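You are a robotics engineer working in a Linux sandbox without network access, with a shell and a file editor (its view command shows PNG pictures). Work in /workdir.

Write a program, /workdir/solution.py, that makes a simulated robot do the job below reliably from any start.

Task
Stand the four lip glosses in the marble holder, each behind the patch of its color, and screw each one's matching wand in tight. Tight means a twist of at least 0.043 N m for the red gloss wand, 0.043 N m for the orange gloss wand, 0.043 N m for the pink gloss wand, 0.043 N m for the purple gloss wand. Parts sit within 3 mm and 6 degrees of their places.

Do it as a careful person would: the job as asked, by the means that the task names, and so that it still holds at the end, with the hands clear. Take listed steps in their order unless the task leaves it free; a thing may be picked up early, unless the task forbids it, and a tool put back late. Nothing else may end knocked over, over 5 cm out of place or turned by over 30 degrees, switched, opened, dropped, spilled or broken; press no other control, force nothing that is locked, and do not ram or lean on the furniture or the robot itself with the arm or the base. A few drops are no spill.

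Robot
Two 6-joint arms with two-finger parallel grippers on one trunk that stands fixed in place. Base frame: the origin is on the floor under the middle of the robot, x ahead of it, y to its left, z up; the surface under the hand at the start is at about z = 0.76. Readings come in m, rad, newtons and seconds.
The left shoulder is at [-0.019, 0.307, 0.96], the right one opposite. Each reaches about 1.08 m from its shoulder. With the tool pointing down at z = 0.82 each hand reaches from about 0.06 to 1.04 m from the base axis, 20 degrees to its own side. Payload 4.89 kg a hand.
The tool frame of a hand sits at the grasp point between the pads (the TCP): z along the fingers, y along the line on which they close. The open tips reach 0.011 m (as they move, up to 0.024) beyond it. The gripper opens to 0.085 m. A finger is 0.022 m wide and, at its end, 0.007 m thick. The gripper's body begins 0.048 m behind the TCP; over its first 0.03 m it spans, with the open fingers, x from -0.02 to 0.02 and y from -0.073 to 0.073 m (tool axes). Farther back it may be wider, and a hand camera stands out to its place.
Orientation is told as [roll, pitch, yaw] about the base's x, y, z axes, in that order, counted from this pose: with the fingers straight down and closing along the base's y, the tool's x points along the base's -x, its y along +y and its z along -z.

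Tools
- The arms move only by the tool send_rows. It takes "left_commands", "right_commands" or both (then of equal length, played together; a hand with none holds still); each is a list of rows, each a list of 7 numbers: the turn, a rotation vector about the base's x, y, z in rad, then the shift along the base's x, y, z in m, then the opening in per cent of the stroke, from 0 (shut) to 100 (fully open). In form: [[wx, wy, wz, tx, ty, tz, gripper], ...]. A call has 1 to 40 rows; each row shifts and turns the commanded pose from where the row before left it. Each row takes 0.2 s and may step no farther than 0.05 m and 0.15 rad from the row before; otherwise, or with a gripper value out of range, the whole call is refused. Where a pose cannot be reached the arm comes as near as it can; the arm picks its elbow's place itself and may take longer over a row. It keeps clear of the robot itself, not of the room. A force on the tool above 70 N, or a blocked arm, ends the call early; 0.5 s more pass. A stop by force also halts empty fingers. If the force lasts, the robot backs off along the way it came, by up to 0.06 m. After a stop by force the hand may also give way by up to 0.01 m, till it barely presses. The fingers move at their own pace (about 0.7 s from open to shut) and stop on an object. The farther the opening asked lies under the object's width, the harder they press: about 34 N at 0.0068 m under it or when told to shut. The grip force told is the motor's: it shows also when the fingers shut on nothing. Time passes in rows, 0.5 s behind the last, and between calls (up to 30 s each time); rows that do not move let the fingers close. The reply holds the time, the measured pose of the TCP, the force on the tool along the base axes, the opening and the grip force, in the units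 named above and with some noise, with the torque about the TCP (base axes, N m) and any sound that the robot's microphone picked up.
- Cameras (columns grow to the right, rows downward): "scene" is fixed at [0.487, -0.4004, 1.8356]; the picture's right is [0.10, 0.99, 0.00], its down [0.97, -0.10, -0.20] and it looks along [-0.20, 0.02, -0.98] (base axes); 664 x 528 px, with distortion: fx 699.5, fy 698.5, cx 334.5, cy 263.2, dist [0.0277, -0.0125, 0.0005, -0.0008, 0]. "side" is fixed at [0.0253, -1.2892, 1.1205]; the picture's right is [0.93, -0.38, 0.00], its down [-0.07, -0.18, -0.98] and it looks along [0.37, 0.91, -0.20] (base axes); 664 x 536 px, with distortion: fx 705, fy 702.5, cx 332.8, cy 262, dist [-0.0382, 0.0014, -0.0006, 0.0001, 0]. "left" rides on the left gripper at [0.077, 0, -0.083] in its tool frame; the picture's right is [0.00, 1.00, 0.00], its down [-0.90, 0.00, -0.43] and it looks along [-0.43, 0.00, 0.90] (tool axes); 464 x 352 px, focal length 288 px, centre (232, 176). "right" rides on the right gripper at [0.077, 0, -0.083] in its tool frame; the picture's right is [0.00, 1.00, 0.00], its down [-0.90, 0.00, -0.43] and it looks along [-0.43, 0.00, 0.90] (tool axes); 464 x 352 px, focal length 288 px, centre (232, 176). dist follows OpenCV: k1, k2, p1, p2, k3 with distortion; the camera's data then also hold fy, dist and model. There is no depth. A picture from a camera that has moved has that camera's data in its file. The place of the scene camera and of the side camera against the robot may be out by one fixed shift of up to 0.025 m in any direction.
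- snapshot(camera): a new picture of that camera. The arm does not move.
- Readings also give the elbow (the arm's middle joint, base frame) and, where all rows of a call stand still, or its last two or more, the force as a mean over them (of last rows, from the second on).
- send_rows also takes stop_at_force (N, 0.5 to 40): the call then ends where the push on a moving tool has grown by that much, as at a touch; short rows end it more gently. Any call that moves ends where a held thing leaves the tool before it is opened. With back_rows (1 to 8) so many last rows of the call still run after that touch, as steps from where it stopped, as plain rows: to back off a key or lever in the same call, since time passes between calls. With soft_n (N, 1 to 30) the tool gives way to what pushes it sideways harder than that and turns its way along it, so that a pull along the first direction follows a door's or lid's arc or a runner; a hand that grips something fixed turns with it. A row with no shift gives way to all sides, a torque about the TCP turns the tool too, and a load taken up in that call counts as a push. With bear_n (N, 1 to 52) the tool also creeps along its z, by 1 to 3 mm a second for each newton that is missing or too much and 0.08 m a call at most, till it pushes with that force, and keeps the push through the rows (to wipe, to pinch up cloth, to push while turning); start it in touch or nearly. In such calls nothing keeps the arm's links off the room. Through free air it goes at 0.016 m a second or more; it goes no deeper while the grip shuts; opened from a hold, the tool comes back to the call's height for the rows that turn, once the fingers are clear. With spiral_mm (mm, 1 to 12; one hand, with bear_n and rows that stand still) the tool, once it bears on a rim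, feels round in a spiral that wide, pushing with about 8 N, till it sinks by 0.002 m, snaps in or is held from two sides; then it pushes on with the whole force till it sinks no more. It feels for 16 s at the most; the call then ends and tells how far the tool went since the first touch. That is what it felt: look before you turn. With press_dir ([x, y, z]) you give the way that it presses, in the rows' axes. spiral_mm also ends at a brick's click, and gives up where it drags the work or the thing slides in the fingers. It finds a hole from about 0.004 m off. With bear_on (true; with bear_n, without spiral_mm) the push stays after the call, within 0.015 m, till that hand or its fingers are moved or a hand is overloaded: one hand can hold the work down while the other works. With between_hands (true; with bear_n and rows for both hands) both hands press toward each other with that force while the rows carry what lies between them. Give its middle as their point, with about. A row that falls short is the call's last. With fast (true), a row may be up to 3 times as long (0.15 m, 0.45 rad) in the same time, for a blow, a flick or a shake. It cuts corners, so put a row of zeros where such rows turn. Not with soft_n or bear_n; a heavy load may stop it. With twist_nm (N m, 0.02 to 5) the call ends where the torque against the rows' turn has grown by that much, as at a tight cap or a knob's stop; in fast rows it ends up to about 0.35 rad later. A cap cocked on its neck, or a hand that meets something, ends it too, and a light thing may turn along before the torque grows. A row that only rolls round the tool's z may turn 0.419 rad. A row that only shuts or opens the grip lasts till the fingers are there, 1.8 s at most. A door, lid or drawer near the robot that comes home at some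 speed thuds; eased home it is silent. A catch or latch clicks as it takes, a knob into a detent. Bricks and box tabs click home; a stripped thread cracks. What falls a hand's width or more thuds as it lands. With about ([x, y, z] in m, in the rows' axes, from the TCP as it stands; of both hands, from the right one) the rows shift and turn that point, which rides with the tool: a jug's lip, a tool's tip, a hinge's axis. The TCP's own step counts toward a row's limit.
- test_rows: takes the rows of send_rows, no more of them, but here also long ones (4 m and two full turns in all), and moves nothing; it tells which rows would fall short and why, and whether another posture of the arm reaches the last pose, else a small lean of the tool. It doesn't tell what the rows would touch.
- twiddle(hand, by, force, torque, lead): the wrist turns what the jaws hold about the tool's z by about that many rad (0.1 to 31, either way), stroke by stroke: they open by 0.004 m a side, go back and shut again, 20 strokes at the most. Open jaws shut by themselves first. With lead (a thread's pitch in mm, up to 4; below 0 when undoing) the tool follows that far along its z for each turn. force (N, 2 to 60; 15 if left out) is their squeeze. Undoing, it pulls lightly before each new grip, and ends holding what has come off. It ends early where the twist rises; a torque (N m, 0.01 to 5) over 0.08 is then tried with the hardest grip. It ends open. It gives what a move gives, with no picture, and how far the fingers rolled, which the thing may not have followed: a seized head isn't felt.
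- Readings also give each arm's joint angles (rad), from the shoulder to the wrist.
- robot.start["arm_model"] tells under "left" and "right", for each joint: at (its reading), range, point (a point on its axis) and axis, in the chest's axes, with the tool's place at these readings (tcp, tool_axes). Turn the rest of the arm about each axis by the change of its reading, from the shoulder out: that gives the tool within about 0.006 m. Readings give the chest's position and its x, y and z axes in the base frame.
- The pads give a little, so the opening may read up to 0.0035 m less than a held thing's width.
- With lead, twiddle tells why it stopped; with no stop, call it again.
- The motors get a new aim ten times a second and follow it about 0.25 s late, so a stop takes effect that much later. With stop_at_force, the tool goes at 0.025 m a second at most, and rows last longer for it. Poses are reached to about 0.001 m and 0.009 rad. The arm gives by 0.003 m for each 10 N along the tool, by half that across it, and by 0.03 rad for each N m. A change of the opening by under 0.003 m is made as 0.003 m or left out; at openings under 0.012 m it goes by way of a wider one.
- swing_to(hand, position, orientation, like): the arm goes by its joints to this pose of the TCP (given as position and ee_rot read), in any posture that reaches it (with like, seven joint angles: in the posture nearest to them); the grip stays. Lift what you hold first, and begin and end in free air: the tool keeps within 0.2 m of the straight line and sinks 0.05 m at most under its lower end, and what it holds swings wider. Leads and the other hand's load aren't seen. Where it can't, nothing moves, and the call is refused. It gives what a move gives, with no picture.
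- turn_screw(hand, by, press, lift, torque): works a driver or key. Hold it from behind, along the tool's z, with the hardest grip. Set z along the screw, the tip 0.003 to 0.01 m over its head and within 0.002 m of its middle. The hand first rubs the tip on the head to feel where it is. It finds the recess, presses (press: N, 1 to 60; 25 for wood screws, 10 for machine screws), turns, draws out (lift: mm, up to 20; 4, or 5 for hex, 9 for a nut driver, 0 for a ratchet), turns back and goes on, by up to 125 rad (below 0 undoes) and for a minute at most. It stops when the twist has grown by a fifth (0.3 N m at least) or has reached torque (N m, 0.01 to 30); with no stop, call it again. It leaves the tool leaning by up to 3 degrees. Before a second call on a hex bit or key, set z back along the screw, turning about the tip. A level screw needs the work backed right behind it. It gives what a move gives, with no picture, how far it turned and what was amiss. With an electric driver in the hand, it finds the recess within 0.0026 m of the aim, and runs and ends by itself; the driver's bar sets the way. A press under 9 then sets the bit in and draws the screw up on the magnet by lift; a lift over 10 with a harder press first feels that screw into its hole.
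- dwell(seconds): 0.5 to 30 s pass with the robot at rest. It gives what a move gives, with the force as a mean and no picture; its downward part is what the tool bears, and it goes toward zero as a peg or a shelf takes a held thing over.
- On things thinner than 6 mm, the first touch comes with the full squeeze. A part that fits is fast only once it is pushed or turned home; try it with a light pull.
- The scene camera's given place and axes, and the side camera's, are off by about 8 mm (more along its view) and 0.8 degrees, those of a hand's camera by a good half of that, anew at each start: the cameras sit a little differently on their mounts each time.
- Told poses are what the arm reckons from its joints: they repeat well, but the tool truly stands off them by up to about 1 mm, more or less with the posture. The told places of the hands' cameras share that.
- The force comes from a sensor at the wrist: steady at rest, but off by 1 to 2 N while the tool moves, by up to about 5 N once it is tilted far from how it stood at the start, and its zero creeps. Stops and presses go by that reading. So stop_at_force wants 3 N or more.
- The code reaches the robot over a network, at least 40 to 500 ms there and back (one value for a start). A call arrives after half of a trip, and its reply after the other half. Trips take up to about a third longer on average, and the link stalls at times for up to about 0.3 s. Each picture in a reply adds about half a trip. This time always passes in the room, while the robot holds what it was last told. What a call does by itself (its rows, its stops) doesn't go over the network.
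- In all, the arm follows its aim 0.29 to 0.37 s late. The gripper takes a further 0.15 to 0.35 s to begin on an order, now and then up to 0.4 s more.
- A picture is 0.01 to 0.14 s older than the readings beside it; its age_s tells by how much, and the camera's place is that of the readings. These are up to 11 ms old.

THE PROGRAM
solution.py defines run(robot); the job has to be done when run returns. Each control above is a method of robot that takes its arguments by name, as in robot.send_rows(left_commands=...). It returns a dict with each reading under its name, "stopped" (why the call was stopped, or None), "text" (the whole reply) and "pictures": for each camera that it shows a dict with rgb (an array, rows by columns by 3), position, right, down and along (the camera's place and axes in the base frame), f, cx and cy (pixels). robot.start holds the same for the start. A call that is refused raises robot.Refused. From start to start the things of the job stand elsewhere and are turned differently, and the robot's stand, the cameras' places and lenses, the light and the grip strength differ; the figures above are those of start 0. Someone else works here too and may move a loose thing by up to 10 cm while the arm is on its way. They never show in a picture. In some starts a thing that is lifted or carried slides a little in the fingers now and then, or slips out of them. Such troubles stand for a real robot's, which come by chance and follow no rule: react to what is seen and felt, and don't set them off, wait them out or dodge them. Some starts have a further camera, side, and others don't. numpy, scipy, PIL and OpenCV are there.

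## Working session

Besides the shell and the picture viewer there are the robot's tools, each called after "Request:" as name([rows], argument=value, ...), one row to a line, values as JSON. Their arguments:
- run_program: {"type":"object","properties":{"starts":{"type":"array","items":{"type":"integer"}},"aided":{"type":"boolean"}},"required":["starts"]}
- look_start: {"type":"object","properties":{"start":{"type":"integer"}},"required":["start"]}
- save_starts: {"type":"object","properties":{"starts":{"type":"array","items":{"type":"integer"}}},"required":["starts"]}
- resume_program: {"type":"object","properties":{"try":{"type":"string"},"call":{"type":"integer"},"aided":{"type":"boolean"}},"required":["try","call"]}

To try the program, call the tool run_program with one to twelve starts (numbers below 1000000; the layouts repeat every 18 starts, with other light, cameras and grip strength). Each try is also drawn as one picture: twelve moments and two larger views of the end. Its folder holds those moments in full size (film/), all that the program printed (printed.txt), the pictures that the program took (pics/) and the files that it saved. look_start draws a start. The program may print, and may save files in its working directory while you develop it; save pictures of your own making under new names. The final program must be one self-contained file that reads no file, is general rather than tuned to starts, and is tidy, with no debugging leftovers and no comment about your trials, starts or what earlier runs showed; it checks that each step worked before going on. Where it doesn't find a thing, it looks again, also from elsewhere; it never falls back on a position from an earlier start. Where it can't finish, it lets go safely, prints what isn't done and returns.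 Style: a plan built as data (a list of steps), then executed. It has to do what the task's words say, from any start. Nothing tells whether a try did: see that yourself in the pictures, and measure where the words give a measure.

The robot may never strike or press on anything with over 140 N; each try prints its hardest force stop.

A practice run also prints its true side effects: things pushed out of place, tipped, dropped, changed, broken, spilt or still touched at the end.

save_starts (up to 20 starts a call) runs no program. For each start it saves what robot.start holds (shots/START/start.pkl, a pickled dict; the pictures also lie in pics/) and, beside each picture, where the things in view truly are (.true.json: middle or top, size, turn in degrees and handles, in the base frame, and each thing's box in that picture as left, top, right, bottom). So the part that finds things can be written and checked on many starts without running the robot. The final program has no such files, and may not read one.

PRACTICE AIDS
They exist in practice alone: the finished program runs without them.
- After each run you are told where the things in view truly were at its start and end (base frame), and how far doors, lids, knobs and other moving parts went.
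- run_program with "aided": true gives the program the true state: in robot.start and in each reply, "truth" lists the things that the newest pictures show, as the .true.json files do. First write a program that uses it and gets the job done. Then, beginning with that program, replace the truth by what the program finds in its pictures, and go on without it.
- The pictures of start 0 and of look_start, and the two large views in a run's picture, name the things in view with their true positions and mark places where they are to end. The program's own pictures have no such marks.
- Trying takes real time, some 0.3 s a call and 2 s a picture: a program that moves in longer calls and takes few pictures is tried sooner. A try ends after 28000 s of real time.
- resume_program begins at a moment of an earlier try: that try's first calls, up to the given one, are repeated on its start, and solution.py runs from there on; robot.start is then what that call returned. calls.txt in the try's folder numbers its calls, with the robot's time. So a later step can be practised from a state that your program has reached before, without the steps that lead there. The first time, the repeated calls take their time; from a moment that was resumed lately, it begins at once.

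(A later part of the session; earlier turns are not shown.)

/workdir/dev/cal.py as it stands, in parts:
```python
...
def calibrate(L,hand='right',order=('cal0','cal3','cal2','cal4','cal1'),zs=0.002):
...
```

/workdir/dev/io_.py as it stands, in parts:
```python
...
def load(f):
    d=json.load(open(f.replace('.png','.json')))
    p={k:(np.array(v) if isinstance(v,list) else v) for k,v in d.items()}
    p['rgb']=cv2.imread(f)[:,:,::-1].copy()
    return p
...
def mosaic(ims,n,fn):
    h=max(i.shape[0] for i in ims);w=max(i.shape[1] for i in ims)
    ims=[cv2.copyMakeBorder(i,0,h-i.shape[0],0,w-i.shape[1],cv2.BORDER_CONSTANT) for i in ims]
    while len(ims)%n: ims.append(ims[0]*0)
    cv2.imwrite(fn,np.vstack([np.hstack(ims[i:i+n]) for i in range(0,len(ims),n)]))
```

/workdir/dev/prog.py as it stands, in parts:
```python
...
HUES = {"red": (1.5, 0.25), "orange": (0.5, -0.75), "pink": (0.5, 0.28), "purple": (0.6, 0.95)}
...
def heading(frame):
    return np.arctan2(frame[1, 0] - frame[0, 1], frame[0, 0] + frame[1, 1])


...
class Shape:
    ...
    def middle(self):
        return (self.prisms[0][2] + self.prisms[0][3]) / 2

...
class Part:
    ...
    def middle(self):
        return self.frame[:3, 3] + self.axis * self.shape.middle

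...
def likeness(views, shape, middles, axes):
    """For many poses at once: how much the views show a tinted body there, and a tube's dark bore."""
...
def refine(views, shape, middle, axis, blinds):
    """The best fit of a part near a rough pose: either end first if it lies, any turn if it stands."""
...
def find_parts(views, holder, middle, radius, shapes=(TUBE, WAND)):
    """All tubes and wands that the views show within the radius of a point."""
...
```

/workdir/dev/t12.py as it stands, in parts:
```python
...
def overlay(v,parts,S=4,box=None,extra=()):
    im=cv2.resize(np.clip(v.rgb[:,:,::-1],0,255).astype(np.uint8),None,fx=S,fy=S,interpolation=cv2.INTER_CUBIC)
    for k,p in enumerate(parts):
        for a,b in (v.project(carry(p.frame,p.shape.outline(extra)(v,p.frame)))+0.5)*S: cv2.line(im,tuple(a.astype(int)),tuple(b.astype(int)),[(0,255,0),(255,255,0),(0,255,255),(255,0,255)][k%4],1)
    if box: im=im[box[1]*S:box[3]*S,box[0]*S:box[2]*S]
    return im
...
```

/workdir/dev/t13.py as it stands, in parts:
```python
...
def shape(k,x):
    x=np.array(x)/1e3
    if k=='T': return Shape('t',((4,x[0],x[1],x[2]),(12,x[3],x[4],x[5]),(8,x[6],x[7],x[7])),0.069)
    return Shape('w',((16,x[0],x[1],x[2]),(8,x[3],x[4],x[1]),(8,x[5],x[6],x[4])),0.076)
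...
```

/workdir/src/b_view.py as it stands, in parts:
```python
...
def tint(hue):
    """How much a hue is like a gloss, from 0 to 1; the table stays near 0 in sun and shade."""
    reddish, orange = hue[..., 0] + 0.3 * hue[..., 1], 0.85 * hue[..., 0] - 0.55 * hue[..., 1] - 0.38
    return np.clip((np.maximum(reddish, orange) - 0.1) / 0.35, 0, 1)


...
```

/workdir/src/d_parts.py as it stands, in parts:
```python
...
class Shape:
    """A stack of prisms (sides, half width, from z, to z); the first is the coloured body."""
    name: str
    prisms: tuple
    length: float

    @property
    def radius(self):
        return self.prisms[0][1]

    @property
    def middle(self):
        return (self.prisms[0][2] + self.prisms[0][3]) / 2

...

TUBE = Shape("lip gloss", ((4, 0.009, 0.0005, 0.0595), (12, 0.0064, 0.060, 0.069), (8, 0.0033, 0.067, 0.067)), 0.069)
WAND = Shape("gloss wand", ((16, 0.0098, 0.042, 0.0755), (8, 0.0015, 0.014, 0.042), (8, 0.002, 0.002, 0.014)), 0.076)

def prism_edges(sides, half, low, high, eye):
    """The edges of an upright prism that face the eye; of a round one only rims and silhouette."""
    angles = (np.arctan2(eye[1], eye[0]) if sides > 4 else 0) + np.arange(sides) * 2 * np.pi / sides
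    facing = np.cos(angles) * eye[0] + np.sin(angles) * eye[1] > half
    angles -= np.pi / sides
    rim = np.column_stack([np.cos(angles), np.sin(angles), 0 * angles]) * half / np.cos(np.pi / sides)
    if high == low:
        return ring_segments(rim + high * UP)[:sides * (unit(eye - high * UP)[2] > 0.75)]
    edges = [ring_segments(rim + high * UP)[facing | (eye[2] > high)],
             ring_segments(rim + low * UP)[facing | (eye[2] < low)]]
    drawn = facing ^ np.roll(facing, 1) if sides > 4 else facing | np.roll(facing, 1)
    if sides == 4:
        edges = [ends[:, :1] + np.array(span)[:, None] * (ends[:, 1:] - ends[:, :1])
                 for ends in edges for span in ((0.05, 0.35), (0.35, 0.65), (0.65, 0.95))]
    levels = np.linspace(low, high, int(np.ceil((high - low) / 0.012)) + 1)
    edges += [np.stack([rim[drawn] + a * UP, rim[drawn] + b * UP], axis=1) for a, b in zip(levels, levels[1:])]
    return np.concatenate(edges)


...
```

```bash
cd /workdir; cat dev/aided3.py; cat dev/build.sh
```

```text
import numpy as np, pickle
from scipy.spatial.transform import Rotation as Rot
def rz(a): return Rot.from_rotvec([0,0,a]).as_matrix()
def wrap(a,p=2*np.pi): return (a+p/2)%p-p/2
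class Arm:
    def __init__(s,robot,hand):
        s.robot=robot; s.hand=hand; s.r=robot.start; s.grip=100.; s.sync()
    def sync(s): s.cp=s.p; s.cR=s.R
    @property
    def p(s): return np.array(s.r[s.hand+'_position'])
    @property
    def R(s): return Rot.from_euler('xyz',s.r[s.hand+'_ee_rot']).as_matrix()
    @property
    def gap(s): return s.r[s.hand+'_finger_gap']
    def rows(s,rows,**kw):
        s.r=s.robot.send_rows(**{s.hand+'_commands':[list(map(float,x)) for x in rows]},**kw)
        for x in rows: s.cp=s.cp+np.array(x[3:6]); s.cR=Rot.from_rotvec(x[:3]).as_matrix()@s.cR
        r=s.r;h=s.hand
        e=[l for l in r['text'].split('\n') if not l.startswith(('left_','chest','right_','t:')) and 'joints allow' not in l]
        print('t',r['t'],'p',r[h+'_position'],'e',np.round((s.p-s.cp)*1e3,1),'rot',r[h+'_ee_rot'],'F',r[h+'_ft_force'],'Tz',r[h+'_wrist_torque'][2],'gap',r[h+'_finger_gap'],r[h+'_grasp_force'],e or '')
        if r['stopped'] or 'bear_n' in kw or np.linalg.norm(s.p-s.cp)>0.004: s.sync()
        return s.r
    def go(s,p,yaw=None,R=None,step=0.04,grip=None,hold=0,**kw):
        if grip is not None: s.grip=grip
        if R is None: R=s.cR if yaw is None else rz(yaw)
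        d=np.array(p)-s.cp
        y0=np.arctan2(s.cR[1,0],s.cR[0,0]); y1=np.arctan2(R[1,0],R[0,0])
        t0=Rot.from_matrix(rz(-y0)@s.cR).as_rotvec(); t1=Rot.from_matrix(rz(-y1)@R).as_rotvec()
        n=max(1,int(np.ceil(max(np.linalg.norm(d)/step,(abs(y1-y0)+np.linalg.norm(t1-t0))/0.14))))
        Rs=[rz(y0+(y1-y0)*k/n)@Rot.from_rotvec(t0+(t1-t0)*k/n).as_matrix() for k in range(n+1)]
        rows=[[*Rot.from_matrix(Rs[k+1]@Rs[k].T).as_rotvec(),*(d/n),s.grip] for k in range(n)]+[[0]*6+[s.grip]]*hold
        for k in range(0,len(rows),40): r=s.rows(rows[k:k+40],**kw)
        return r
    def setgrip(s,g):
        s.grip=g
        return s.rows([[0]*6+[g]]*2)

def ry(a): return Rot.from_rotvec([0,a,0]).as_matrix()
def stretch(hand,p,R):
    sg=1 if hand=='right' else -1
    W=np.array(p)+R[:,2]*0.242-[0.06,-0.42*sg,0.96]
    az=np.arctan2(W[1],W[0])-sg*np.arcsin(0.127/np.hypot(W[0],W[1]))
    n=np.array([-np.sin(az),np.cos(az),0]); a=np.cross(n,R[:,2]); a/=np.linalg.norm(a)
    V=W-0.1*a; V-=n*(V@n)
    return np.linalg.norm(V)
def azim(hand,p): return np.arctan2(p[1]+(0.42 if hand=='right' else -0.42),p[0]-0.06)
COL=['red','orange','pink','purple']
def run(robot):
    T={}; log=[]
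    arms={h:Arm(robot,h) for h in ['left','right']}
    a=arms['right']
    def snap(tag,cam=None):
        cam=cam or a.hand
        r=robot.snapshot(camera=cam)
        for t in r['truth']:
            if t['name'] in T and t['name']!='hair clip' and np.linalg.norm(np.subtract(t['centre'],T[t['name']]['centre']))>0.003 and not tag.startswith(t['name'].split()[0]): print('!! moved',tag,T[t['name']],t)
            T[t['name']]=t
        log.append(dict(tag=tag,cam=cam,pic=r['pictures'][cam],truth=dict(T),seen=[t['name'] for t in r['truth']],p=a.p,R=a.R,gap=a.gap))
    def rel(name,tag):
        t=T[name]; print('  REL',tag,name,np.round(a.R.T@(np.array(t['centre'])-a.p)*1e3,1),t['yaw'],t['tilt'])
    for t in robot.start['truth']: T[t['name']]=t
    def park(x):
        x.go([*x.cp[:2],max(x.cp[2],0.93)]); x.go([0.40,0.45 if x.hand=='left' else -0.55,1.12],0)
    def view(tag,X,yaw,hc,pitch=0,roll=0):
        az=azim(a.hand,X); yaw=az+np.clip(wrap(yaw-az),-2.2,2.2)
        for lean in np.arange(0,0.8,0.04):
            R=Rot.from_rotvec(lean*np.array([np.sin(az),-np.cos(az),0])).as_matrix()@rz(yaw)@Rot.from_euler('xy',[roll,pitch]).as_matrix()
            ray=R@np.array([0.28,0,-0.96]); cam=np.array(X)-ray*hc/0.96; p=cam-R@np.array([-0.077,0,0.083])
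            if stretch(a.hand,p,R)<0.805: break
        a.go(p,R=R,hold=1); snap(tag)
    def cal():
        top=np.array([H[0],H[1],0.796])
        view('cal0',top,hy,0.20)
        view('cal1',top,hy-1.9,0.24)
        view('cal2',top,hy-0.6,0.24,roll=0.3)
        view('cal3',top,hy+0.3,0.24,pitch=-0.3)
        view('cal4',top,hy+1.4,0.24)
    try:
        park(arms['left'])
        snap('scene','scene')
        if 'marble holder' in T: H=np.array(T['marble holder']['centre']); hy=np.radians(T['marble holder']['yaw'])+np.pi/2
        else:
            hy=0
            if 'face cloth' in T:
                c=np.array(T['face cloth']['centre']); hy=0 if c[1]<0.1 else np.pi/4
                H=c+rz(hy)@np.array([-0.252,-0.4385,0.015])
            else: H=np.array([0.64,-0.04,0.778])
        top=np.array([H[0],H[1],0.796])
        view('survey0',top+rz(hy)@[-0.04,0,0],hy,0.34)
        if 'marble holder' in T: H=np.array(T['marble holder']['centre']); hy=np.radians(T['marble holder']['yaw'])+np.pi/2
        top=np.array([H[0],H[1],0.796])
        cal()
        view('survey1',top+rz(hy)@[-0.06,0.14,0],hy,0.32)
        view('survey2',top+rz(hy)@[-0.02,0.14,0],hy+1.2,0.32)
        done=[]
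        def clear(n,y):
            c=np.array(T[n+' lip gloss']['centre']); best=1
            for m in COL:
                if m==n or m in done: continue
                d=np.abs(rz(-y)@(np.array(T[m+' lip gloss']['centre'])-c))[:2]-[0.014,0.036]
                best=min(best,np.linalg.norm(np.maximum(d,0))+min(max(d),0)-0.012)
            return best
        def bestyaw(n):
            y=wrap(np.radians(T[n+' lip gloss']['yaw'])-hy,np.pi/2)+hy
            y2=y-np.pi/2 if y>hy else y+np.pi/2
            return max([y,y2],key=lambda q:min(clear(n,q),0.015))
        def near(n): return stretch('right',[*T[n+' lip gloss']['centre'][:2],0.92],np.eye(3))<0.81
        while len(done)<4:
            n=max([c for c in COL if c not in done],key=lambda c:min(clear(c,bestyaw(c)),0.015)+0.005*near(c)); i=COL.index(n); name=n+' lip gloss'
            print('==',name)
            if a.hand!=('right' if near(n) else 'left'):
                park(a); a=arms['right' if near(n) else 'left']; a.grip=100; cal()
            c=np.array(T[name]['centre'])
            a.grip=42; view(n+' top',[c[0],c[1],0.829],hy,0.19,pitch=0.25); view(n+' look',[c[0],c[1],0.829],hy,0.17)
            for k in range(4):
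                c=np.array(T[name]['centre']); y=bestyaw(n)
                a.go([c[0],c[1],0.875],y); snap(n+' hover')
                if np.linalg.norm(c-T[name]['centre'])<0.002: break
                print('!! moved on the way',c,T[name])
            if T[name]['tilt']>10: print('!! lying'); done.append(n); continue
            a.go([c[0],c[1],0.820],y,step=0.03)
            a.setgrip(10); snap(n+' gripped'); rel(name,'gripped')
            a.go([c[0],c[1],0.918],y,step=0.03)
            pk=H+rz(hy)@np.array([0.014,0.069-0.046*i,0])
            a.go([pk[0],pk[1],0.918],hy); snap(n+' carried'); rel(name,'carried')
            done.append(n)
            if a.gap<0.012: print('!! lost'); a.setgrip(42); view(n+' lost',(top+c)/2,hy,0.33); print(T[name]); continue
            a.go([pk[0],pk[1],0.868],hy,hold=1); snap(n+' above'); rel(name,'above')
            a.go([pk[0],pk[1],0.822],hy,step=0.005,stop_at_force=5)
            if a.p[2]>0.845:
                print('!! rim'); snap(n+' rim'); rel(name,'rim')
                a.rows([[0]*6+[a.grip]]*3,bear_n=8,spiral_mm=4); snap(n+' spiral'); rel(name,'spiral')
            a.setgrip(32); a.go([*a.cp[:2],0.885],hy); snap(n+' placed'); print('  ',T[name],pk)
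        if a.hand=='left': park(a); a=arms['right']
        B=np.mean([T[c+' gloss wand']['centre'] for c in COL],0)
        a.go([*a.cp[:2],0.93]); a.grip=100; view('wands0',[B[0],B[1],0.846],hy,0.26)
        for i,n in enumerate(COL):
            name=n+' gloss wand'; print('==',name)
            if T[n+' lip gloss']['centre'][2]<0.8: continue
            for k in range(4):
                c=np.array(T[name]['centre']); y=np.radians(T[name]['yaw'])+np.pi/2
                for lean in np.arange(0,0.8,0.04):
                    R=rz(y)@ry(-lean)
                    if stretch('right',[c[0],c[1],0.95],R)<0.81: break
                a.grip=45; view(n+' wlook',[c[0],c[1],0.846],y,0.17,pitch=0.2)
                a.go([c[0],c[1],0.89],R=R); snap(n+' whover')
                if np.linalg.norm(c-T[name]['centre'])<0.002: break
                print('!! moved on the way',c,T[name])
            a.go([c[0],c[1],0.841],step=0.03)
            a.setgrip(12); snap(n+' wgripped'); rel(name,'gripped')
            a.go([c[0],c[1],0.945],step=0.03)
            pk=np.array(T[n+' lip gloss']['centre']); y2=hy if lean==0 else azim('right',pk)
            a.go([pk[0],pk[1],0.945],R=rz(y2)@ry(-lean)); snap(n+' wcarried'); rel(name,'carried')
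            if a.gap<0.013: print('!! lost'); a.setgrip(42); view(n+' wlost',(top+c)/2,hy,0.33); print(T[name]); continue
            a.go([pk[0],pk[1],0.92]); snap(n+' wabove'); rel(name,'above')
            a.go([pk[0],pk[1],0.85],step=0.005,stop_at_force=4); snap(n+' win'); rel(name,'in')
            a.setgrip(33)
            a.go([*a.cp[:2],0.90]); a.go(a.cp,hy); snap(n+' wrest')
            a.go([pk[0],pk[1],0.873])
            for k in range(4):
                a.r=robot.twiddle(hand='right',by=16,force=15,lead=2.5,torque=0.08); a.sync()
                print('TWIDDLE',[l for l in a.r['text'].split('\n') if not l.startswith(('left_','chest','right_'))],a.p,a.r['right_ee_rot'],a.gap)
                a.setgrip(17); t0=a.r['right_wrist_torque'][2]
                for j in range(6):
                    r=a.rows([[0,0,-0.06,0,0,0,17]]+[[0]*6+[17]]*2)
                    if r['right_wrist_torque'][2]-t0>=0.12: break
                else:
                    print('!! not tight'); a.setgrip(33); continue
                print('TIGHT',j,t0,r['right_wrist_torque'][2])
                a.rows([[0,0,0.09,0,0,0,17]]); a.setgrip(33); break
            a.grip=36; a.go([*a.cp[:2],0.91]); a.go(a.cp,hy); snap(n+' wdone'); print('  DONE',T[name],T[n+' lip gloss'])
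    finally:
        pickle.dump(log,open('log.pkl','wb'))
#!/bin/bash
cd /workdir; cat src/[a-z]_*.py | sed -e :a -e '/^\n*$/{$d;N;ba' -e '}' > dev/prog.py
```

View /workdir/start0/pics/000_scene.png

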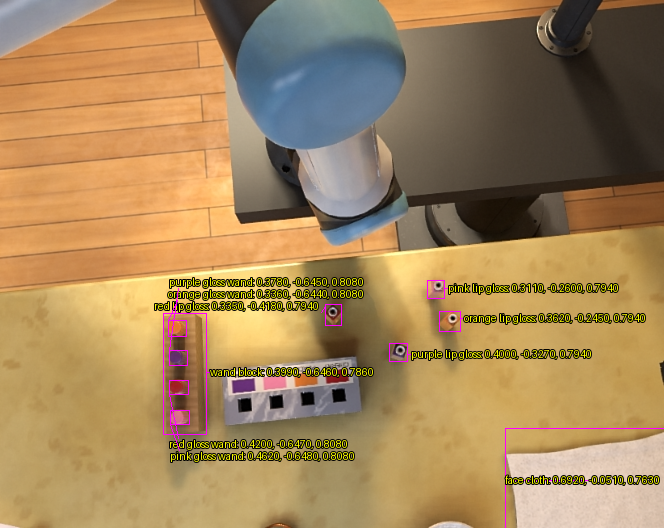

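```bash
cd /workdir; cat dev/data.py dev/cal.py dev/t7.py dev/t8.py dev/t11.py dev/t12.py; ls runs/010_start9 runs/010_start9/film; python3 -c "
import pickle;s=pickle.load(open('shots/0/start.pkl','rb'));print(s.keys());print(s['arm_model'])"
```

```text
import pickle,glob,numpy as np
FILES=[f for f in sorted(glob.glob('/workdir/runs/0[01]*/log.pkl')) if '007_start2' not in f and int(f.split('/')[-2][:3])<=10]
def logs():
    for f in FILES: yield f.split('/')[-2],pickle.load(open(f,'rb'))
import sys,time,pickle
sys.path.insert(0,'/workdir/dev')
from prog import *; from io_ import *; from data import *
def hand_of(e):
    T=pose(e['p']); T[:3,:3]=e['R']; return T
def mk(e,cam): return View(e['pic'],cam,gripper_boxes(hand_of(e),e['gap']))
def true_holder(e):
    h=e['truth']['marble holder']; return pose([*h['centre'][:2],0.796],(np.radians(h['yaw'])+np.pi/2)*UP)
def calibrate(L,hand='right',order=('cal0','cal3','cal2','cal4','cal1'),zs=0.002):
    t={}
    for e in L:
        if e['cam']==hand: t.setdefault(e['tag'],e)
    cam=Camera(); Ht=true_holder(t['cal0'])
    v=mk(t['cal0'],cam); H=holder_guesses(v,Ht[:2,3]+0.01,0.05,0.796,heading(Ht)+np.radians(np.arange(-9,10,3)))[0][1]
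    views=[]
    for k in order:
        views.append(mk(t[k],cam)); H[2,3]=0.796
        H,sup=fit_edges(views,H,[0.01,0.01,zs,0,0,0.05],holder_outline(),reaches=(6,4,2,1.5),cameras=cam)
    slots=read_patches(views[0],H); cam.calibrated=True
    return cam,H,Ht,sup,views,slots
if __name__=='__main__':
    res=[]
    for name,L in logs():
        for hand in ('right','left'):
            if not any(e['cam']==hand for e in L): continue
            t0=time.process_time(); cam,H,Ht,sup,views,slots=calibrate(L,hand)
            print(name,hand,'err',((H-Ht)[:3,3]*1e3).round(2),round(np.degrees(heading(H)-heading(Ht)),2),'sup',round(sup,2),'mount',(cam.mount*1e3).round(1),round(time.process_time()-t0,1),list(slots.values())==[0,1,2,3])
            E=np.concatenate([ring_segments(corners(r)) for r in PATCHES+POCKETS])
            for v in views:
                pl,n,st=find_edges(v,carry(H,E),2); X=carry(inverse(H),v.lift(pl,H[2,3])); d=X-E.mean(1); nn=unit(np.cross(E[:,1]-E[:,0],UP))
                res.append(np.where(v.shows(carry(H,E.mean(1))),(d*nn).sum(1),np.nan))
    res=np.array(res)*1e3; print(np.nanmedian(res,0).reshape(8,4).round(2)); print(np.nanstd(res,0).reshape(8,4).round(2))
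from cal import *
def truth_parts(e):
    out=[]
    for n,t in e['truth'].items():
        if 'gloss' in n:
            sh=TUBE if 'lip' in n else WAND; out.append((n,sh,np.array(t['centre'])+UP*(sh.middle-sh.length/2),t))
    return out
def match(p,e):
    n,sh,m,t=min([x for x in truth_parts(e)],key=lambda x:np.linalg.norm(x[2]-p.middle)); d=np.linalg.norm(m-p.middle)
    return (n,(p.middle-m)*1e3,np.degrees(wrap(heading(p.frame)-np.radians(t['yaw']),np.pi/2))) if d<0.007 and sh is p.shape and p.upright else None
if __name__=='__main__':
  for name,L in logs():
    cam,H,Ht,sup,views,slots=calibrate(L)
    t={}
    for e in L:
        if e['cam']=='right': t.setdefault(e['tag'],e)
    t0=time.process_time()
    P=find_parts([mk(t[k],cam) for k in('survey0','survey1','survey2')],H,H[:3,3],0.4)
    good=[];bad=[]
    for p in P:
        m=match(p,t['survey2'])
        if m: good.append(f"{m[0][:2]}{p.shape.name[0]} {p.support:.2f}/{p.merit:.2f}{'' if m[0].startswith(p.colour) else '!'+p.colour}")
        else: bad.append(f"{p.shape.name[0]}{'U' if p.upright else 'L'} {p.support:.2f}/{p.merit:.2f} {(carry(inverse(H),p.middle)*1e3).round().astype(int)}")
    print(name,round(time.process_time()-t0,1),good,len(bad),bad[:4])
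from t7 import *
for name,L in logs():
    cam,H,Ht,sup,views,slots=calibrate(L)
    t={}
    for e in L:
        if e['cam']=='right': t.setdefault(e['tag'],e)
    out=[];bad=[];t0=time.process_time()
    for c in HUES:
      for tags,n in (((c+' top' if c+' top' in t else c+' look',c+' hover'),c+' lip gloss'),((c+' wlook',c+' whover'),c+' gloss wand')):
        if tags[1] not in t: continue
        e=t[tags[1]]
        P=find_parts([mk(t[k],cam) for k in tags],H,np.array(e['truth'][n]['centre']),0.035); ok=0
        for p in P:
            m=match(p,e)
            if m and m[0]==n: ok=1; p.shape is TUBE and out.append(f"{n[:2]}{p.shape.name[0]} {p.support:.2f}/{p.merit:.2f} c{p.certainty:.2f}{'' if n.startswith(p.colour) else '!'+p.colour}{p.hue.round(1) if p.shape is TUBE else ''} e{np.linalg.norm(m[1][:2]):.1f}"+(f" y{m[2]:.0f}" if p.shape is TUBE else ''))
            elif not m: bad.append(f"{p.shape.name[0]}{'U' if p.upright else 'L'} {p.support:.2f}/{p.merit:.2f}")
        if not ok: out.append('MISS '+n)
    print(name,round(time.process_time()-t0,1),' | '.join(out),bad)
from t7 import *
ims=[]
for name,L in logs():
    cam,H,Ht,sup,views,slots=calibrate(L)
    t={}
    for e in L:
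        if e['cam']=='right': t.setdefault(e['tag'],e)
    out=[];t0=time.process_time()
    for c in HUES:
        for sh,g,a,z0 in((TUBE,' gripped',' above',0.76),(WAND,' wgripped',' wabove',0.77)):
            if c+a not in t or t[c+a]['gap']<0.015 or abs(t[c+a]['R'][2,2])<0.999: continue
            hg=hand_of(t[c+g]); hold=pose((0,0,z0+H[2,3]-0.796-hg[2,3])); r=[]
            for k in(g,a):
                e=t[c+k]; v=mk(e,cam); h=hand_of(e)
                p=find_held(v,sh,h@hold,h); rel=inverse(h)@p.frame; r.append((rel[:3,3]-hold[:3,3])*1e3)
            Hn,s=fit_edges([v],H,[.003,.003,0,0,0,.02],holder_outline(p.boxes))
            off=(carry(inverse(Hn),p.frame[:3,3])[:2]-POCKETS[slots[c]][:2])*1e3
            out.append(f"{c[:2]}{sh.name[0]} {p.support:.2f} {r[0].round(1)}{r[1].round(1)}"+(f" H{s:.2f} off{off.round(1)}{' RIM' if c+' rim' in t else ''}" if sh is TUBE else ''))
    print(name,round(time.process_time()-t0,1)); print('   ','\n    '.join(' | '.join(out[i:i+2]) for i in range(0,len(out),2)))
from t7 import *
def overlay(v,parts,S=4,box=None,extra=()):
    im=cv2.resize(np.clip(v.rgb[:,:,::-1],0,255).astype(np.uint8),None,fx=S,fy=S,interpolation=cv2.INTER_CUBIC)
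    for k,p in enumerate(parts):
        for a,b in (v.project(carry(p.frame,p.shape.outline(extra)(v,p.frame)))+0.5)*S: cv2.line(im,tuple(a.astype(int)),tuple(b.astype(int)),[(0,255,0),(255,255,0),(0,255,255),(255,0,255)][k%4],1)
    if box: im=im[box[1]*S:box[3]*S,box[0]*S:box[2]*S]
    return im
if __name__=='__main__':
  ims=[]
  for name,L in logs():
    if name not in('010_start5','009_start11','010_start8'): continue
    cam,H,Ht,sup,views,slots=calibrate(L)
    t={e['tag']:e for e in L}
    for c,sh,g,a,z0 in(('purple',TUBE,' gripped',' gripped',0.76),('purple',TUBE,' gripped',' above',0.76),('orange',TUBE,' gripped',' above',0.76),('purple',WAND,' wgripped',' wcarried',0.77)):
        hg=hand_of(t[c+g]); hold=pose((0,0,z0+H[2,3]-0.796-hg[2,3])); e=t[c+a]; v=mk(e,cam); h=hand_of(e)
        p=fit_part([v],sh,h@hold,pose(0.06*UP),[0.002,0.001,0,0.003,0.002,0])
        ims.append(overlay(v,[p],4,(175,150,290,300)))
  mosaic(ims,4,'m0.png')
runs/010_start9:
calls.txt
film
film.png
log.pkl
pics
printed.txt
solution.py

runs/010_start9/film:
00_0s.png
01_12s.png
02_32s.png
03_44s.png
04_72s.png
05_84s.png
06_103s.png
07_123s.png
08_147s.png
09_221s.png
10_316s.png
11_390s.png
dict_keys(['stopped', 'text', 't', 'left_position', 'left_ee_rot', 'left_ft_force', 'left_wrist_torque', 'left_finger_gap', 'left_grasp_force', 'left_joint angles', 'left_elbow', 'right_position', 'right_ee_rot', 'right_ft_force', 'right_wrist_torque', 'right_finger_gap', 'right_grasp_force', 'right_joint angles', 'right_elbow', 'chest position', 'chest axes', 'pictures', 'arm_model'])
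{'left': {'at': [0.61034, 0.25395, 0.0, 1.37183, 1.62543, 1.56975, 0.61069], 'range': [[-2.96706, 2.96706], [-1.65806, 1.95477], [0.0, 0.0], [0.03491, 2.86234], [-1.15192, 4.76475], [-2.96706, 2.96706], [-3.05433, 3.05433]], 'point': [[0.06, 0.42, 0.0], [-0.0191, 0.3069, 0.0], [-0.0191, 0.3069, 0.0], [0.1435, 0.3531, 0.4114], [0.4642, 0.1287, 0.3898], [0.3914, 0.0246, 0.3898], [0.4733, -0.0327, 0.2898]], 'axis': [[0.0, 0.0, -1.0], [0.5732, 0.8194, 0.0], [0.0, 0.0, 0.0], [0.5732, 0.8194, 0.0], [-0.5732, -0.8194, 0.0], [0.8194, -0.5732, -0.0004], [0.001, 0.0006, 1.0]], 'slides': [False, False, False, False, False, False, False], 'tcp': [0.4731, -0.0328, 0.1477], 'tool_axes': [[-1.0, -0.0003, 0.001], [-0.0003, 1.0, -0.0006], [-0.001, -0.0006, -1.0]]}, 'right': {'at': [-1.25978, 0.10507, 0.0, 1.60588, 1.71409, 1.57115, -1.2603], 'range': [[-2.96706, 2.96706], [-1.65806, 1.95477], [0.0, 0.0], [0.03491, 2.86234], [-1.15192, 4.76475], [-2.96706, 2.96706], [-3.05433, 3.05433]], 'point': [[0.06, -0.42, 0.0], [0.1914, -0.3778, 0.0], [0.1914, -0.3778, 0.0], [0.0803, -0.4603, 0.4226], [0.1991, -0.8299, 0.3678], [0.32, -0.791, 0.3678], [0.3506, -0.8865, 0.2682]], 'axis': [[0.0, 0.0, 1.0], [0.952, 0.306, 0.0], [0.0, 0.0, 0.0], [0.952, 0.306, 0.0], [-0.952, -0.306, 0.0], [-0.306, 0.952, -0.0031], [0.0006, -0.0031, -1.0]], 'slides': [False, False, False, False, False, False, False], 'tcp': [0.3507, -0.887, 0.1261], 'tool_axes': [[-1.0, -0.0005, -0.0006], [-0.0005, 1.0, -0.0031], [0.0006, -0.0031, -1.0]]}}
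```

```bash
cd /workdir; python3 - <<'E'
p='src/d_parts.py'; s=open(p).read()
a=s.index('TUBE = Shape'); b=s.index('def prism_edges')
s=s[:a]+'''TUBE = Shape("lip gloss", 0.069,
             ((4, 0.00875, 0.0007, 0.060), (12, 0.0061, 0.05975, 0.0687), (8, 0.0033, 0.0675, 0.0675)))
WAND = Shape("gloss wand", 0.076,
             ((16, 0.0096, 0.04175, 0.0755), (8, 0.001625, 0.014, 0.04175), (8, 0.002, 0.0025, 0.014)))


'''+s[b:]
s=s.replace('''    name: str
    prisms: tuple
    length: float
''','''    name: str
    length: float
    prisms: tuple
''')
open(p,'w').write(s)
for f in ('dev/t7.py','dev/t8.py'):
    s=open(f).read()
    s=s.replace('p.colour','list(HUES)[p.misfits.argmin()]').replace('c{p.certainty:.2f}','c{np.diff(np.sort(p.misfits))[0]:.2f}').replace("{p.hue.round(1) if p.shape is TUBE else ''}","")
    open(f,'w').write(s)
E
bash dev/build.sh; cd dev; python3 t7.py | cut -c1-420; python3 t8.py | cut -c1-400
```

```text
007_start4 3.1 ['rel 0.72/1.21', 'pil 0.71/1.14', 'orl 0.77/1.13', 'pul 0.74/1.08!pink', 'org 0.63/0.83', 'reg 0.58/0.82', 'pug 0.59/0.81'] 1 ['lL 0.48/0.65 [ 128 -205  -27]']
009_start0 3.2 ['pil 0.69/1.14', 'rel 0.64/1.08', 'pul 0.68/1.04', 'orl 0.67/1.02', 'org 0.73/0.93', 'reg 0.69/0.92', 'pig 0.66/0.90', 'pug 0.59/0.82'] 0 []
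009_start11 4.0 ['pul 0.84/1.25', 'rel 0.82/1.23', 'pil 0.83/1.24', 'orl 0.80/1.19', 'pug 0.80/1.03', 'reg 0.76/1.01', 'pig 0.74/0.99', 'org 0.76/0.98'] 3 ['lL 0.68/0.68 [  56 -243  -27]', 'gL 0.65/0.65 [ -31 -212  -26]', 'lL 0.61/0.61 [  10 -222  -27]']
009_start2 3.3 ['rel 0.86/1.31', 'pil 0.85/1.28', 'orl 0.82/1.22', 'pul 0.84/1.16', 'reg 0.77/1.02', 'pig 0.77/1.02', 'pug 0.75/0.96', 'org 0.74/0.94'] 1 ['gL 0.46/0.63 [190 -38 -26]']
009_start3 3.0 ['pil 0.77/1.22', 'rel 0.78/1.21', 'orl 0.77/1.15', 'pul 0.78/1.14', 'pig 0.73/0.97', 'pug 0.74/0.97', 'reg 0.70/0.94', 'org 0.65/0.86'] 1 ['lL 0.61/0.62 [ -54 -241  -27]']
010_start1 2.9 ['pil 0.80/1.26', 'rel 0.81/1.24', 'pul 0.81/1.17', 'orl 0.75/1.15', 'reg 0.70/0.94', 'pig 0.68/0.92', 'pug 0.66/0.89'] 1 ['gL 0.62/0.77 [ -78 -293  -27]']
010_start10 3.3 ['rel 0.81/1.30', 'pil 0.81/1.29', 'orl 0.74/1.18', 'pul 0.80/1.16', 'pug 0.73/0.94', 'pig 0.69/0.92', 'org 0.71/0.91', 'reg 0.68/0.90'] 0 []
010_start5 2.7 ['rel 0.88/1.33', 'pil 0.79/1.28', 'orl 0.80/1.22', 'pul 0.74/1.11', 'pig 0.70/0.94', 'reg 0.69/0.93', 'pug 0.69/0.69'] 1 ['gL 0.76/0.96 [ -33 -280  -26]']
010_start6 3.1 ['rel 0.77/1.25', 'pul 0.80/1.23', 'pil 0.75/1.18', 'orl 0.81/1.17', 'reg 0.74/0.97', 'pug 0.70/0.91', 'org 0.71/0.91', 'pig 0.65/0.89'] 1 ['lU 0.46/0.61 [-22 -21  30]']
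010_start8 2.4 ['rel 0.67/1.11', 'pil 0.65/1.02', 'orl 0.68/1.01', 'pul 0.64/0.94', 'pig 0.65/0.88', 'pug 0.63/0.84', 'org 0.62/0.82', 'reg 0.57/0.78'] 0 []
010_start9 3.6 ['orl 0.85/1.30', 'pil 0.82/1.26', 'rel 0.80/1.25', 'pul 0.82/1.24', 'pug 0.79/1.03', 'reg 0.75/1.00', 'pig 0.72/0.97', 'org 0.75/0.97'] 1 ['lL 0.63/0.63 [  -3 -215  -27]']
007_start4 2.9 rel 0.75/1.25 c0.44 e1.0 y0 | orl 0.57/0.97 c0.44 e1.6 y-0 | pil 0.77/1.26 c0.22 e1.1 y1 | pul 0.78/1.16 c0.46 e1.7 y-2 ['gU 0.37/0.72']
009_start0 3.0 rel 0.75/1.22 c0.90 e1.0 y2 | orl 0.69/1.12 c0.60 e1.4 y-2 | pil 0.61/1.09 c0.33 e2.2 y2 | pul 0.72/1.11 c0.49 e1.9 y0 ['gU 0.34/0.67']
009_start11 3.9 rel 0.89/1.37 c0.96 e1.6 y-3 | orl 0.89/1.24 c0.63 e1.0 y-0 | pil 0.86/1.35 c0.68 e1.3 y-0 | pul 0.89/1.34 c0.47 e1.0 y1 ['gL 0.49/0.85', 'lU 0.55/0.61']
009_start2 3.5 orl 0.80/1.22 c0.48 e1.2 y-1 | pil 0.82/1.25 c0.23 e2.1 y-1 | pul 0.81/1.28 c0.55 e1.9 y3 ['gU 0.51/0.93', 'lU 0.45/0.70', 'gU 0.41/0.67', 'gU 0.38/0.61']
009_start3 3.2 rel 0.77/1.25 c0.61 e1.2 y1 | orl 0.77/1.16 c0.67 e1.2 y3 | pil 0.77/1.25 c0.12 e1.6 y1 | pul 0.86/1.27 c0.49 e1.4 y-1 ['gU 0.43/0.85', 'gU 0.40/0.64']
010_start1 3.2 rel 0.86/1.26 c0.77 e2.7 y0 | orl 0.80/1.18 c0.40 e2.4 y-0 | pil 0.78/1.18 c0.46 e2.1 y-3 | pul 0.81/1.17 c0.60 e1.8 y1 ['gU 0.40/0.80']
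010_start10 3.4 rel 0.86/1.33 c0.82 e1.1 y1 | orl 0.80/1.23 c0.50 e0.9 y-1 | pil 0.86/1.31 c0.27 e1.0 y-0 | pul 0.87/1.20 c0.52 e1.1 y1 ['gU 0.40/0.64']
010_start5 3.4 rel 0.85/1.25 c0.91 e2.0 y1 | orl 0.79/1.16 c0.46 e1.3 y-4 | pil 0.70/1.11 c0.28 e1.3 y-3 | pul 0.84/1.15 c0.45 e1.6 y-2 ['gU 0.44/0.81', 'gU 0.35/0.67']
010_start6 3.0 rel 0.79/1.20 c0.67 e2.1 y-1 | orl 0.90/1.19 c0.59 e1.4 y1 | pil 0.81/1.21 c0.15 e1.5 y-4 | pul 0.86/1.23 c0.56 e1.6 y-0 ['gU 0.33/0.66', 'gU 0.36/0.65']
010_start8 3.3 rel 0.77/1.20 c0.45 e1.5 y0 | orl 0.79/1.11 c0.47 e2.1 y0 | pil 0.77/1.19 c0.68 e2.3 y0 | pul 0.71/1.04 c0.43 e2.1 y-2 ['gU 0.44/0.85']
010_start9 3.3 rel 0.84/1.25 c0.85 e2.4 y2 | orl 0.85/1.25 c0.58 e2.3 y1 | pil 0.70/1.14 c0.10 e2.7 y-4 | pul 0.58/0.77 c0.27 e5.1 y-18 ['gU 0.49/0.92', 'gL 0.48/0.77', 'gL 0.44/0.62']
```

View /workdir/runs/010_start9/film.png

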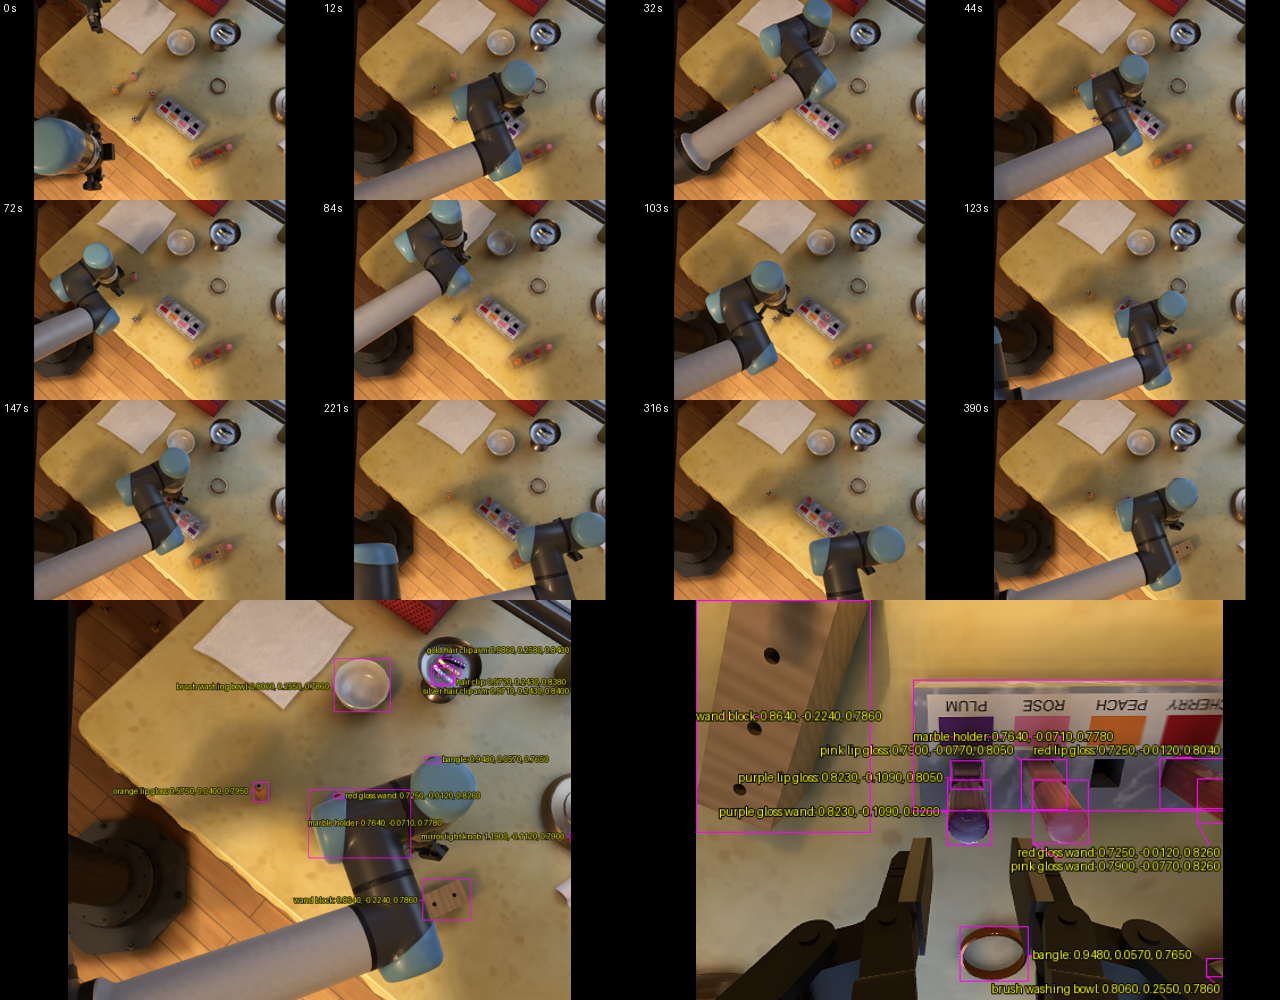

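```bash
cd /workdir/dev; cat io_.py; cat > t14.py <<'E'
from t12 import *
L=pickle.load(open('/workdir/runs/010_start9/log.pkl','rb'))
cam,H,Ht,sup,views,slots=calibrate(L)
t={}
for e in L: t.setdefault(e['tag'],e)
V=[mk(t[k],cam) for k in('purple top','purple hover')]
for k in('purple top','purple look','purple hover'): print(k,t[k]['truth']['purple lip gloss'])
print([e['tag'] for e in L if 'purple' in e['tag']])
P=find_parts(V,H,np.array(t['purple hover']['truth']['purple lip gloss']['centre']),0.035)
for p in P: print(p.shape.name,p.middle.round(4),p.support,p.merit)
mosaic([overlay(v,P,2) for v in V],2,'m0.png')
E
python3 t14.py
```

```text
import json,cv2,numpy as np,glob,pickle
def load(f):
    d=json.load(open(f.replace('.png','.json')))
    p={k:(np.array(v) if isinstance(v,list) else v) for k,v in d.items()}
    p['rgb']=cv2.imread(f)[:,:,::-1].copy()
    return p
def proj(p,X):
    d=np.asarray(X)-p['position']
    z=d@p['along']
    return np.stack([p['cx']+p['f']*(d@p['right'])/z,p['cy']+p['f']*(d@p['down'])/z],-1)
def mosaic(ims,n,fn):
    h=max(i.shape[0] for i in ims);w=max(i.shape[1] for i in ims)
    ims=[cv2.copyMakeBorder(i,0,h-i.shape[0],0,w-i.shape[1],cv2.BORDER_CONSTANT) for i in ims]
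    while len(ims)%n: ims.append(ims[0]*0)
    cv2.imwrite(fn,np.vstack([np.hstack(ims[i:i+n]) for i in range(0,len(ims),n)]))
purple top {'name': 'purple lip gloss', 'centre': [0.588, -0.065, 0.794], 'size': [0.018, 0.018, 0.069], 'yaw': -56.0, 'tilt': 0, 'foot_top_z': [0.76, 0.829]}
purple look {'name': 'purple lip gloss', 'centre': [0.588, -0.065, 0.794], 'size': [0.018, 0.018, 0.069], 'yaw': -56.0, 'tilt': 0, 'foot_top_z': [0.76, 0.829]}
purple hover {'name': 'purple lip gloss', 'centre': [0.588, -0.065, 0.794], 'size': [0.018, 0.018, 0.069], 'yaw': -56.0, 'tilt': 0, 'foot_top_z': [0.76, 0.829]}
['purple top', 'purple look', 'purple hover', 'purple gripped', 'purple carried', 'purple above', 'purple rim', 'purple spiral', 'purple placed', 'purple wlook', 'purple whover', 'purple wgripped', 'purple wcarried', 'purple wabove', 'purple win', 'purple wrest', 'purple wdone']
lip gloss [ 0.5867 -0.0699  0.7904] 0.5812370527347109 0.7658865480026009
```

View /workdir/dev/m0.png

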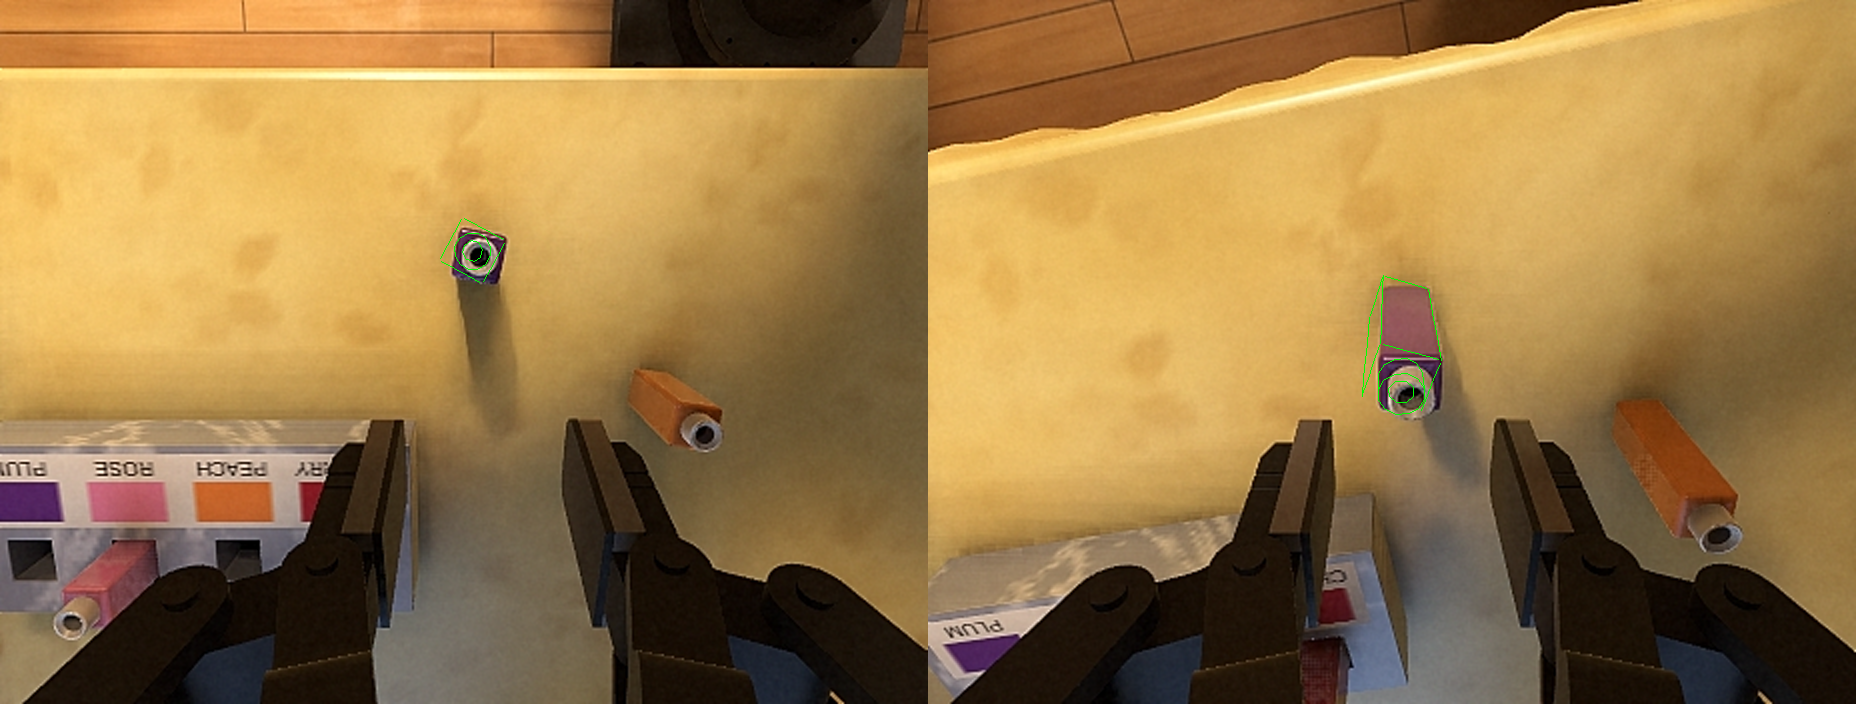

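```bash
cd /workdir/dev; cat >> t14.py <<'E'
g=np.array([(0.588+i*0.001,-0.065+j*0.001,H[2,3]-0.036+0.03) for i in range(-6,5) for j in range(-8,5)])
for v in V: v.unclaimed=v.tint.copy()
np.set_printoptions(linewidth=200)
for vv in (V[:1],V[1:]): print((likeness(vv,TUBE,g,np.tile(UP,(len(g),1))).reshape(11,13)*100).round().astype(int))
for d in [(0,0),(-0.001,-0.002),(-0.002,-0.003),(-0.001,-0.005)]:
    p=refine(V,TUBE,np.array([0.588+d[0],-0.065+d[1],g[0,2]]),UP,[]); print(d,p.middle.round(4),round(p.support,2),np.degrees(heading(p.frame)))
mosaic([cv2.cvtColor((v.tint*255).astype(np.uint8),cv2.COLOR_GRAY2BGR) for v in V],2,'m0.png')
E
python3 t14.py | tail -27
```

```text
lip gloss [ 0.5867 -0.0699  0.7904] 0.5812370527347109 0.7658865480026009
[[ 53  65  -6  -5  -1   1  -1  -3  -6  -8  -6  29  52]
 [ 65  -9 -13 -16 -14  -9  -2   2  -3  -1  -4  -5  35]
 [ 36 -30 -29 -29 -27  60  52  53  54   0  -6  -7  -9]
 [  4 -29 -23 -21  60  67  70  58  54  21 -11 -11 -11]
 [  4  15  16  61  76  68  60  58  49  60 -13 -14 -13]
 [-12  -5   9  10  85  81  67  61  59  58 -17 -14 -13]
 [-24 -33 -29   1  75  76  74  63  60 -17 -17 -15 -12]
 [ 19 -29 -35 -37 -24  53  44  45  23 -12 -16 -17 -13]
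 [ 64   6 -24 -33 -35 -21 -14 -12 -11 -14 -15 -14  11]
 [ 56  64  -1 -18 -25 -27 -17 -13 -16 -18 -19 -16  -8]
 [ 60  51  62   0  -9 -16 -19 -12 -16 -20 -20 -14   1]]
[[  7  18  24  26  27  25  16   9   8   5  -6  53  55]
 [  7  11  23  28  29  30  26  13  11  11  -1   1  53]
 [  9   9  18  28  66  76 100  92  23  10   8  -5  10]
 [  9  10  13  43 100 104 104  97  49  43   9  -1 -12]
 [  2   8   7  42  99 104 101  89  48  42  14   4  -5]
 [ -5   5  10  32  91  96  95  67  57  44  30  10   1]
 [ -7   1   9  31  70  86  86  73  55  42  25  19   9]
 [ 51  12  13  22  74  69  65  57  64  37  29  23  17]
 [ 54   7  -1  23  25  41  58  64  63  31  30  24  17]
 [ 56  53  -5  12   9   7  22  40  31  31  24  21  39]
 [ 61  52  39 -10  -1  18  14  38  38  24  17  38  29]]
(0, 0) [ 0.5866 -0.0668  0.7913] 0.85 33.41197255952103
(-0.001, -0.002) [ 0.5865 -0.0669  0.7915] 0.86 33.43997554675956
(-0.002, -0.003) [ 0.5865 -0.0669  0.7916] 0.86 33.4364005081649
(-0.001, -0.005) [ 0.5871 -0.0697  0.79  ] 0.56 15.096577136866768
```

View /workdir/dev/m0.png

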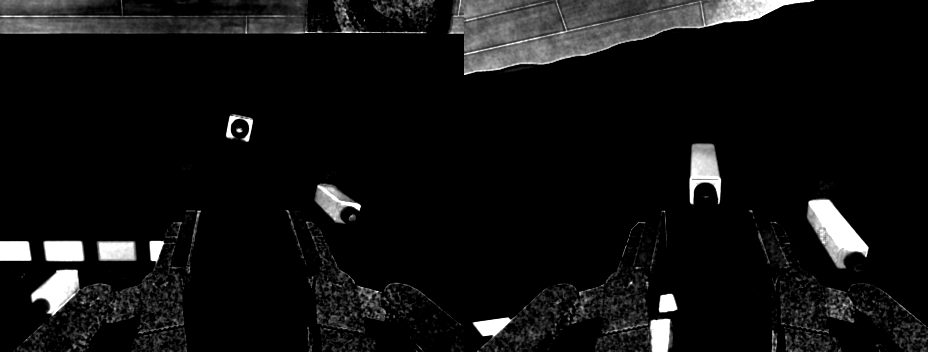

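```bash
cd /workdir/dev; cat > t14.py <<'E'
from t12 import *
import prog
L=pickle.load(open('/workdir/runs/010_start9/log.pkl','rb'))
cam,H,Ht,sup,views,slots=calibrate(L)
t={}
for e in L: t.setdefault(e['tag'],e)
V=[mk(t[k],cam) for k in('purple top','purple hover')]
old=prog.refine
def rf(views,shape,m,a,b):
    p=old(views,shape,m,a,b); print(shape.name,m.round(4),a.round(2),likeness(views,shape,m[None],a[None]).round(2),'->',p.middle.round(4),round(p.support,2)); return p
prog.refine=rf
print(H[:3,3])
P=find_parts(V,H,np.array(t['purple hover']['truth']['purple lip gloss']['centre']),0.035)
E
python3 t14.py
```

```text
[ 0.76237072 -0.07258609  0.79664437]
lip gloss [ 0.5862 -0.0695  0.791 ] [0. 0. 1.] [0.92] -> [ 0.5867 -0.0699  0.7904] 0.58
gloss wand [ 0.5937 -0.0615  0.7702] [0.87 0.5  0.  ] [0.49] -> [ 0.5937 -0.0617  0.7687] 0.43
gloss wand [ 0.5823 -0.0704  0.8295] [0. 0. 1.] [0.49] -> [ 0.5818 -0.0691  0.8288] 0.34
lip gloss [ 0.5913 -0.064   0.7694] [0.87 0.5  0.  ] [0.32] -> [ 0.5903 -0.0648  0.7689] 0.49
```

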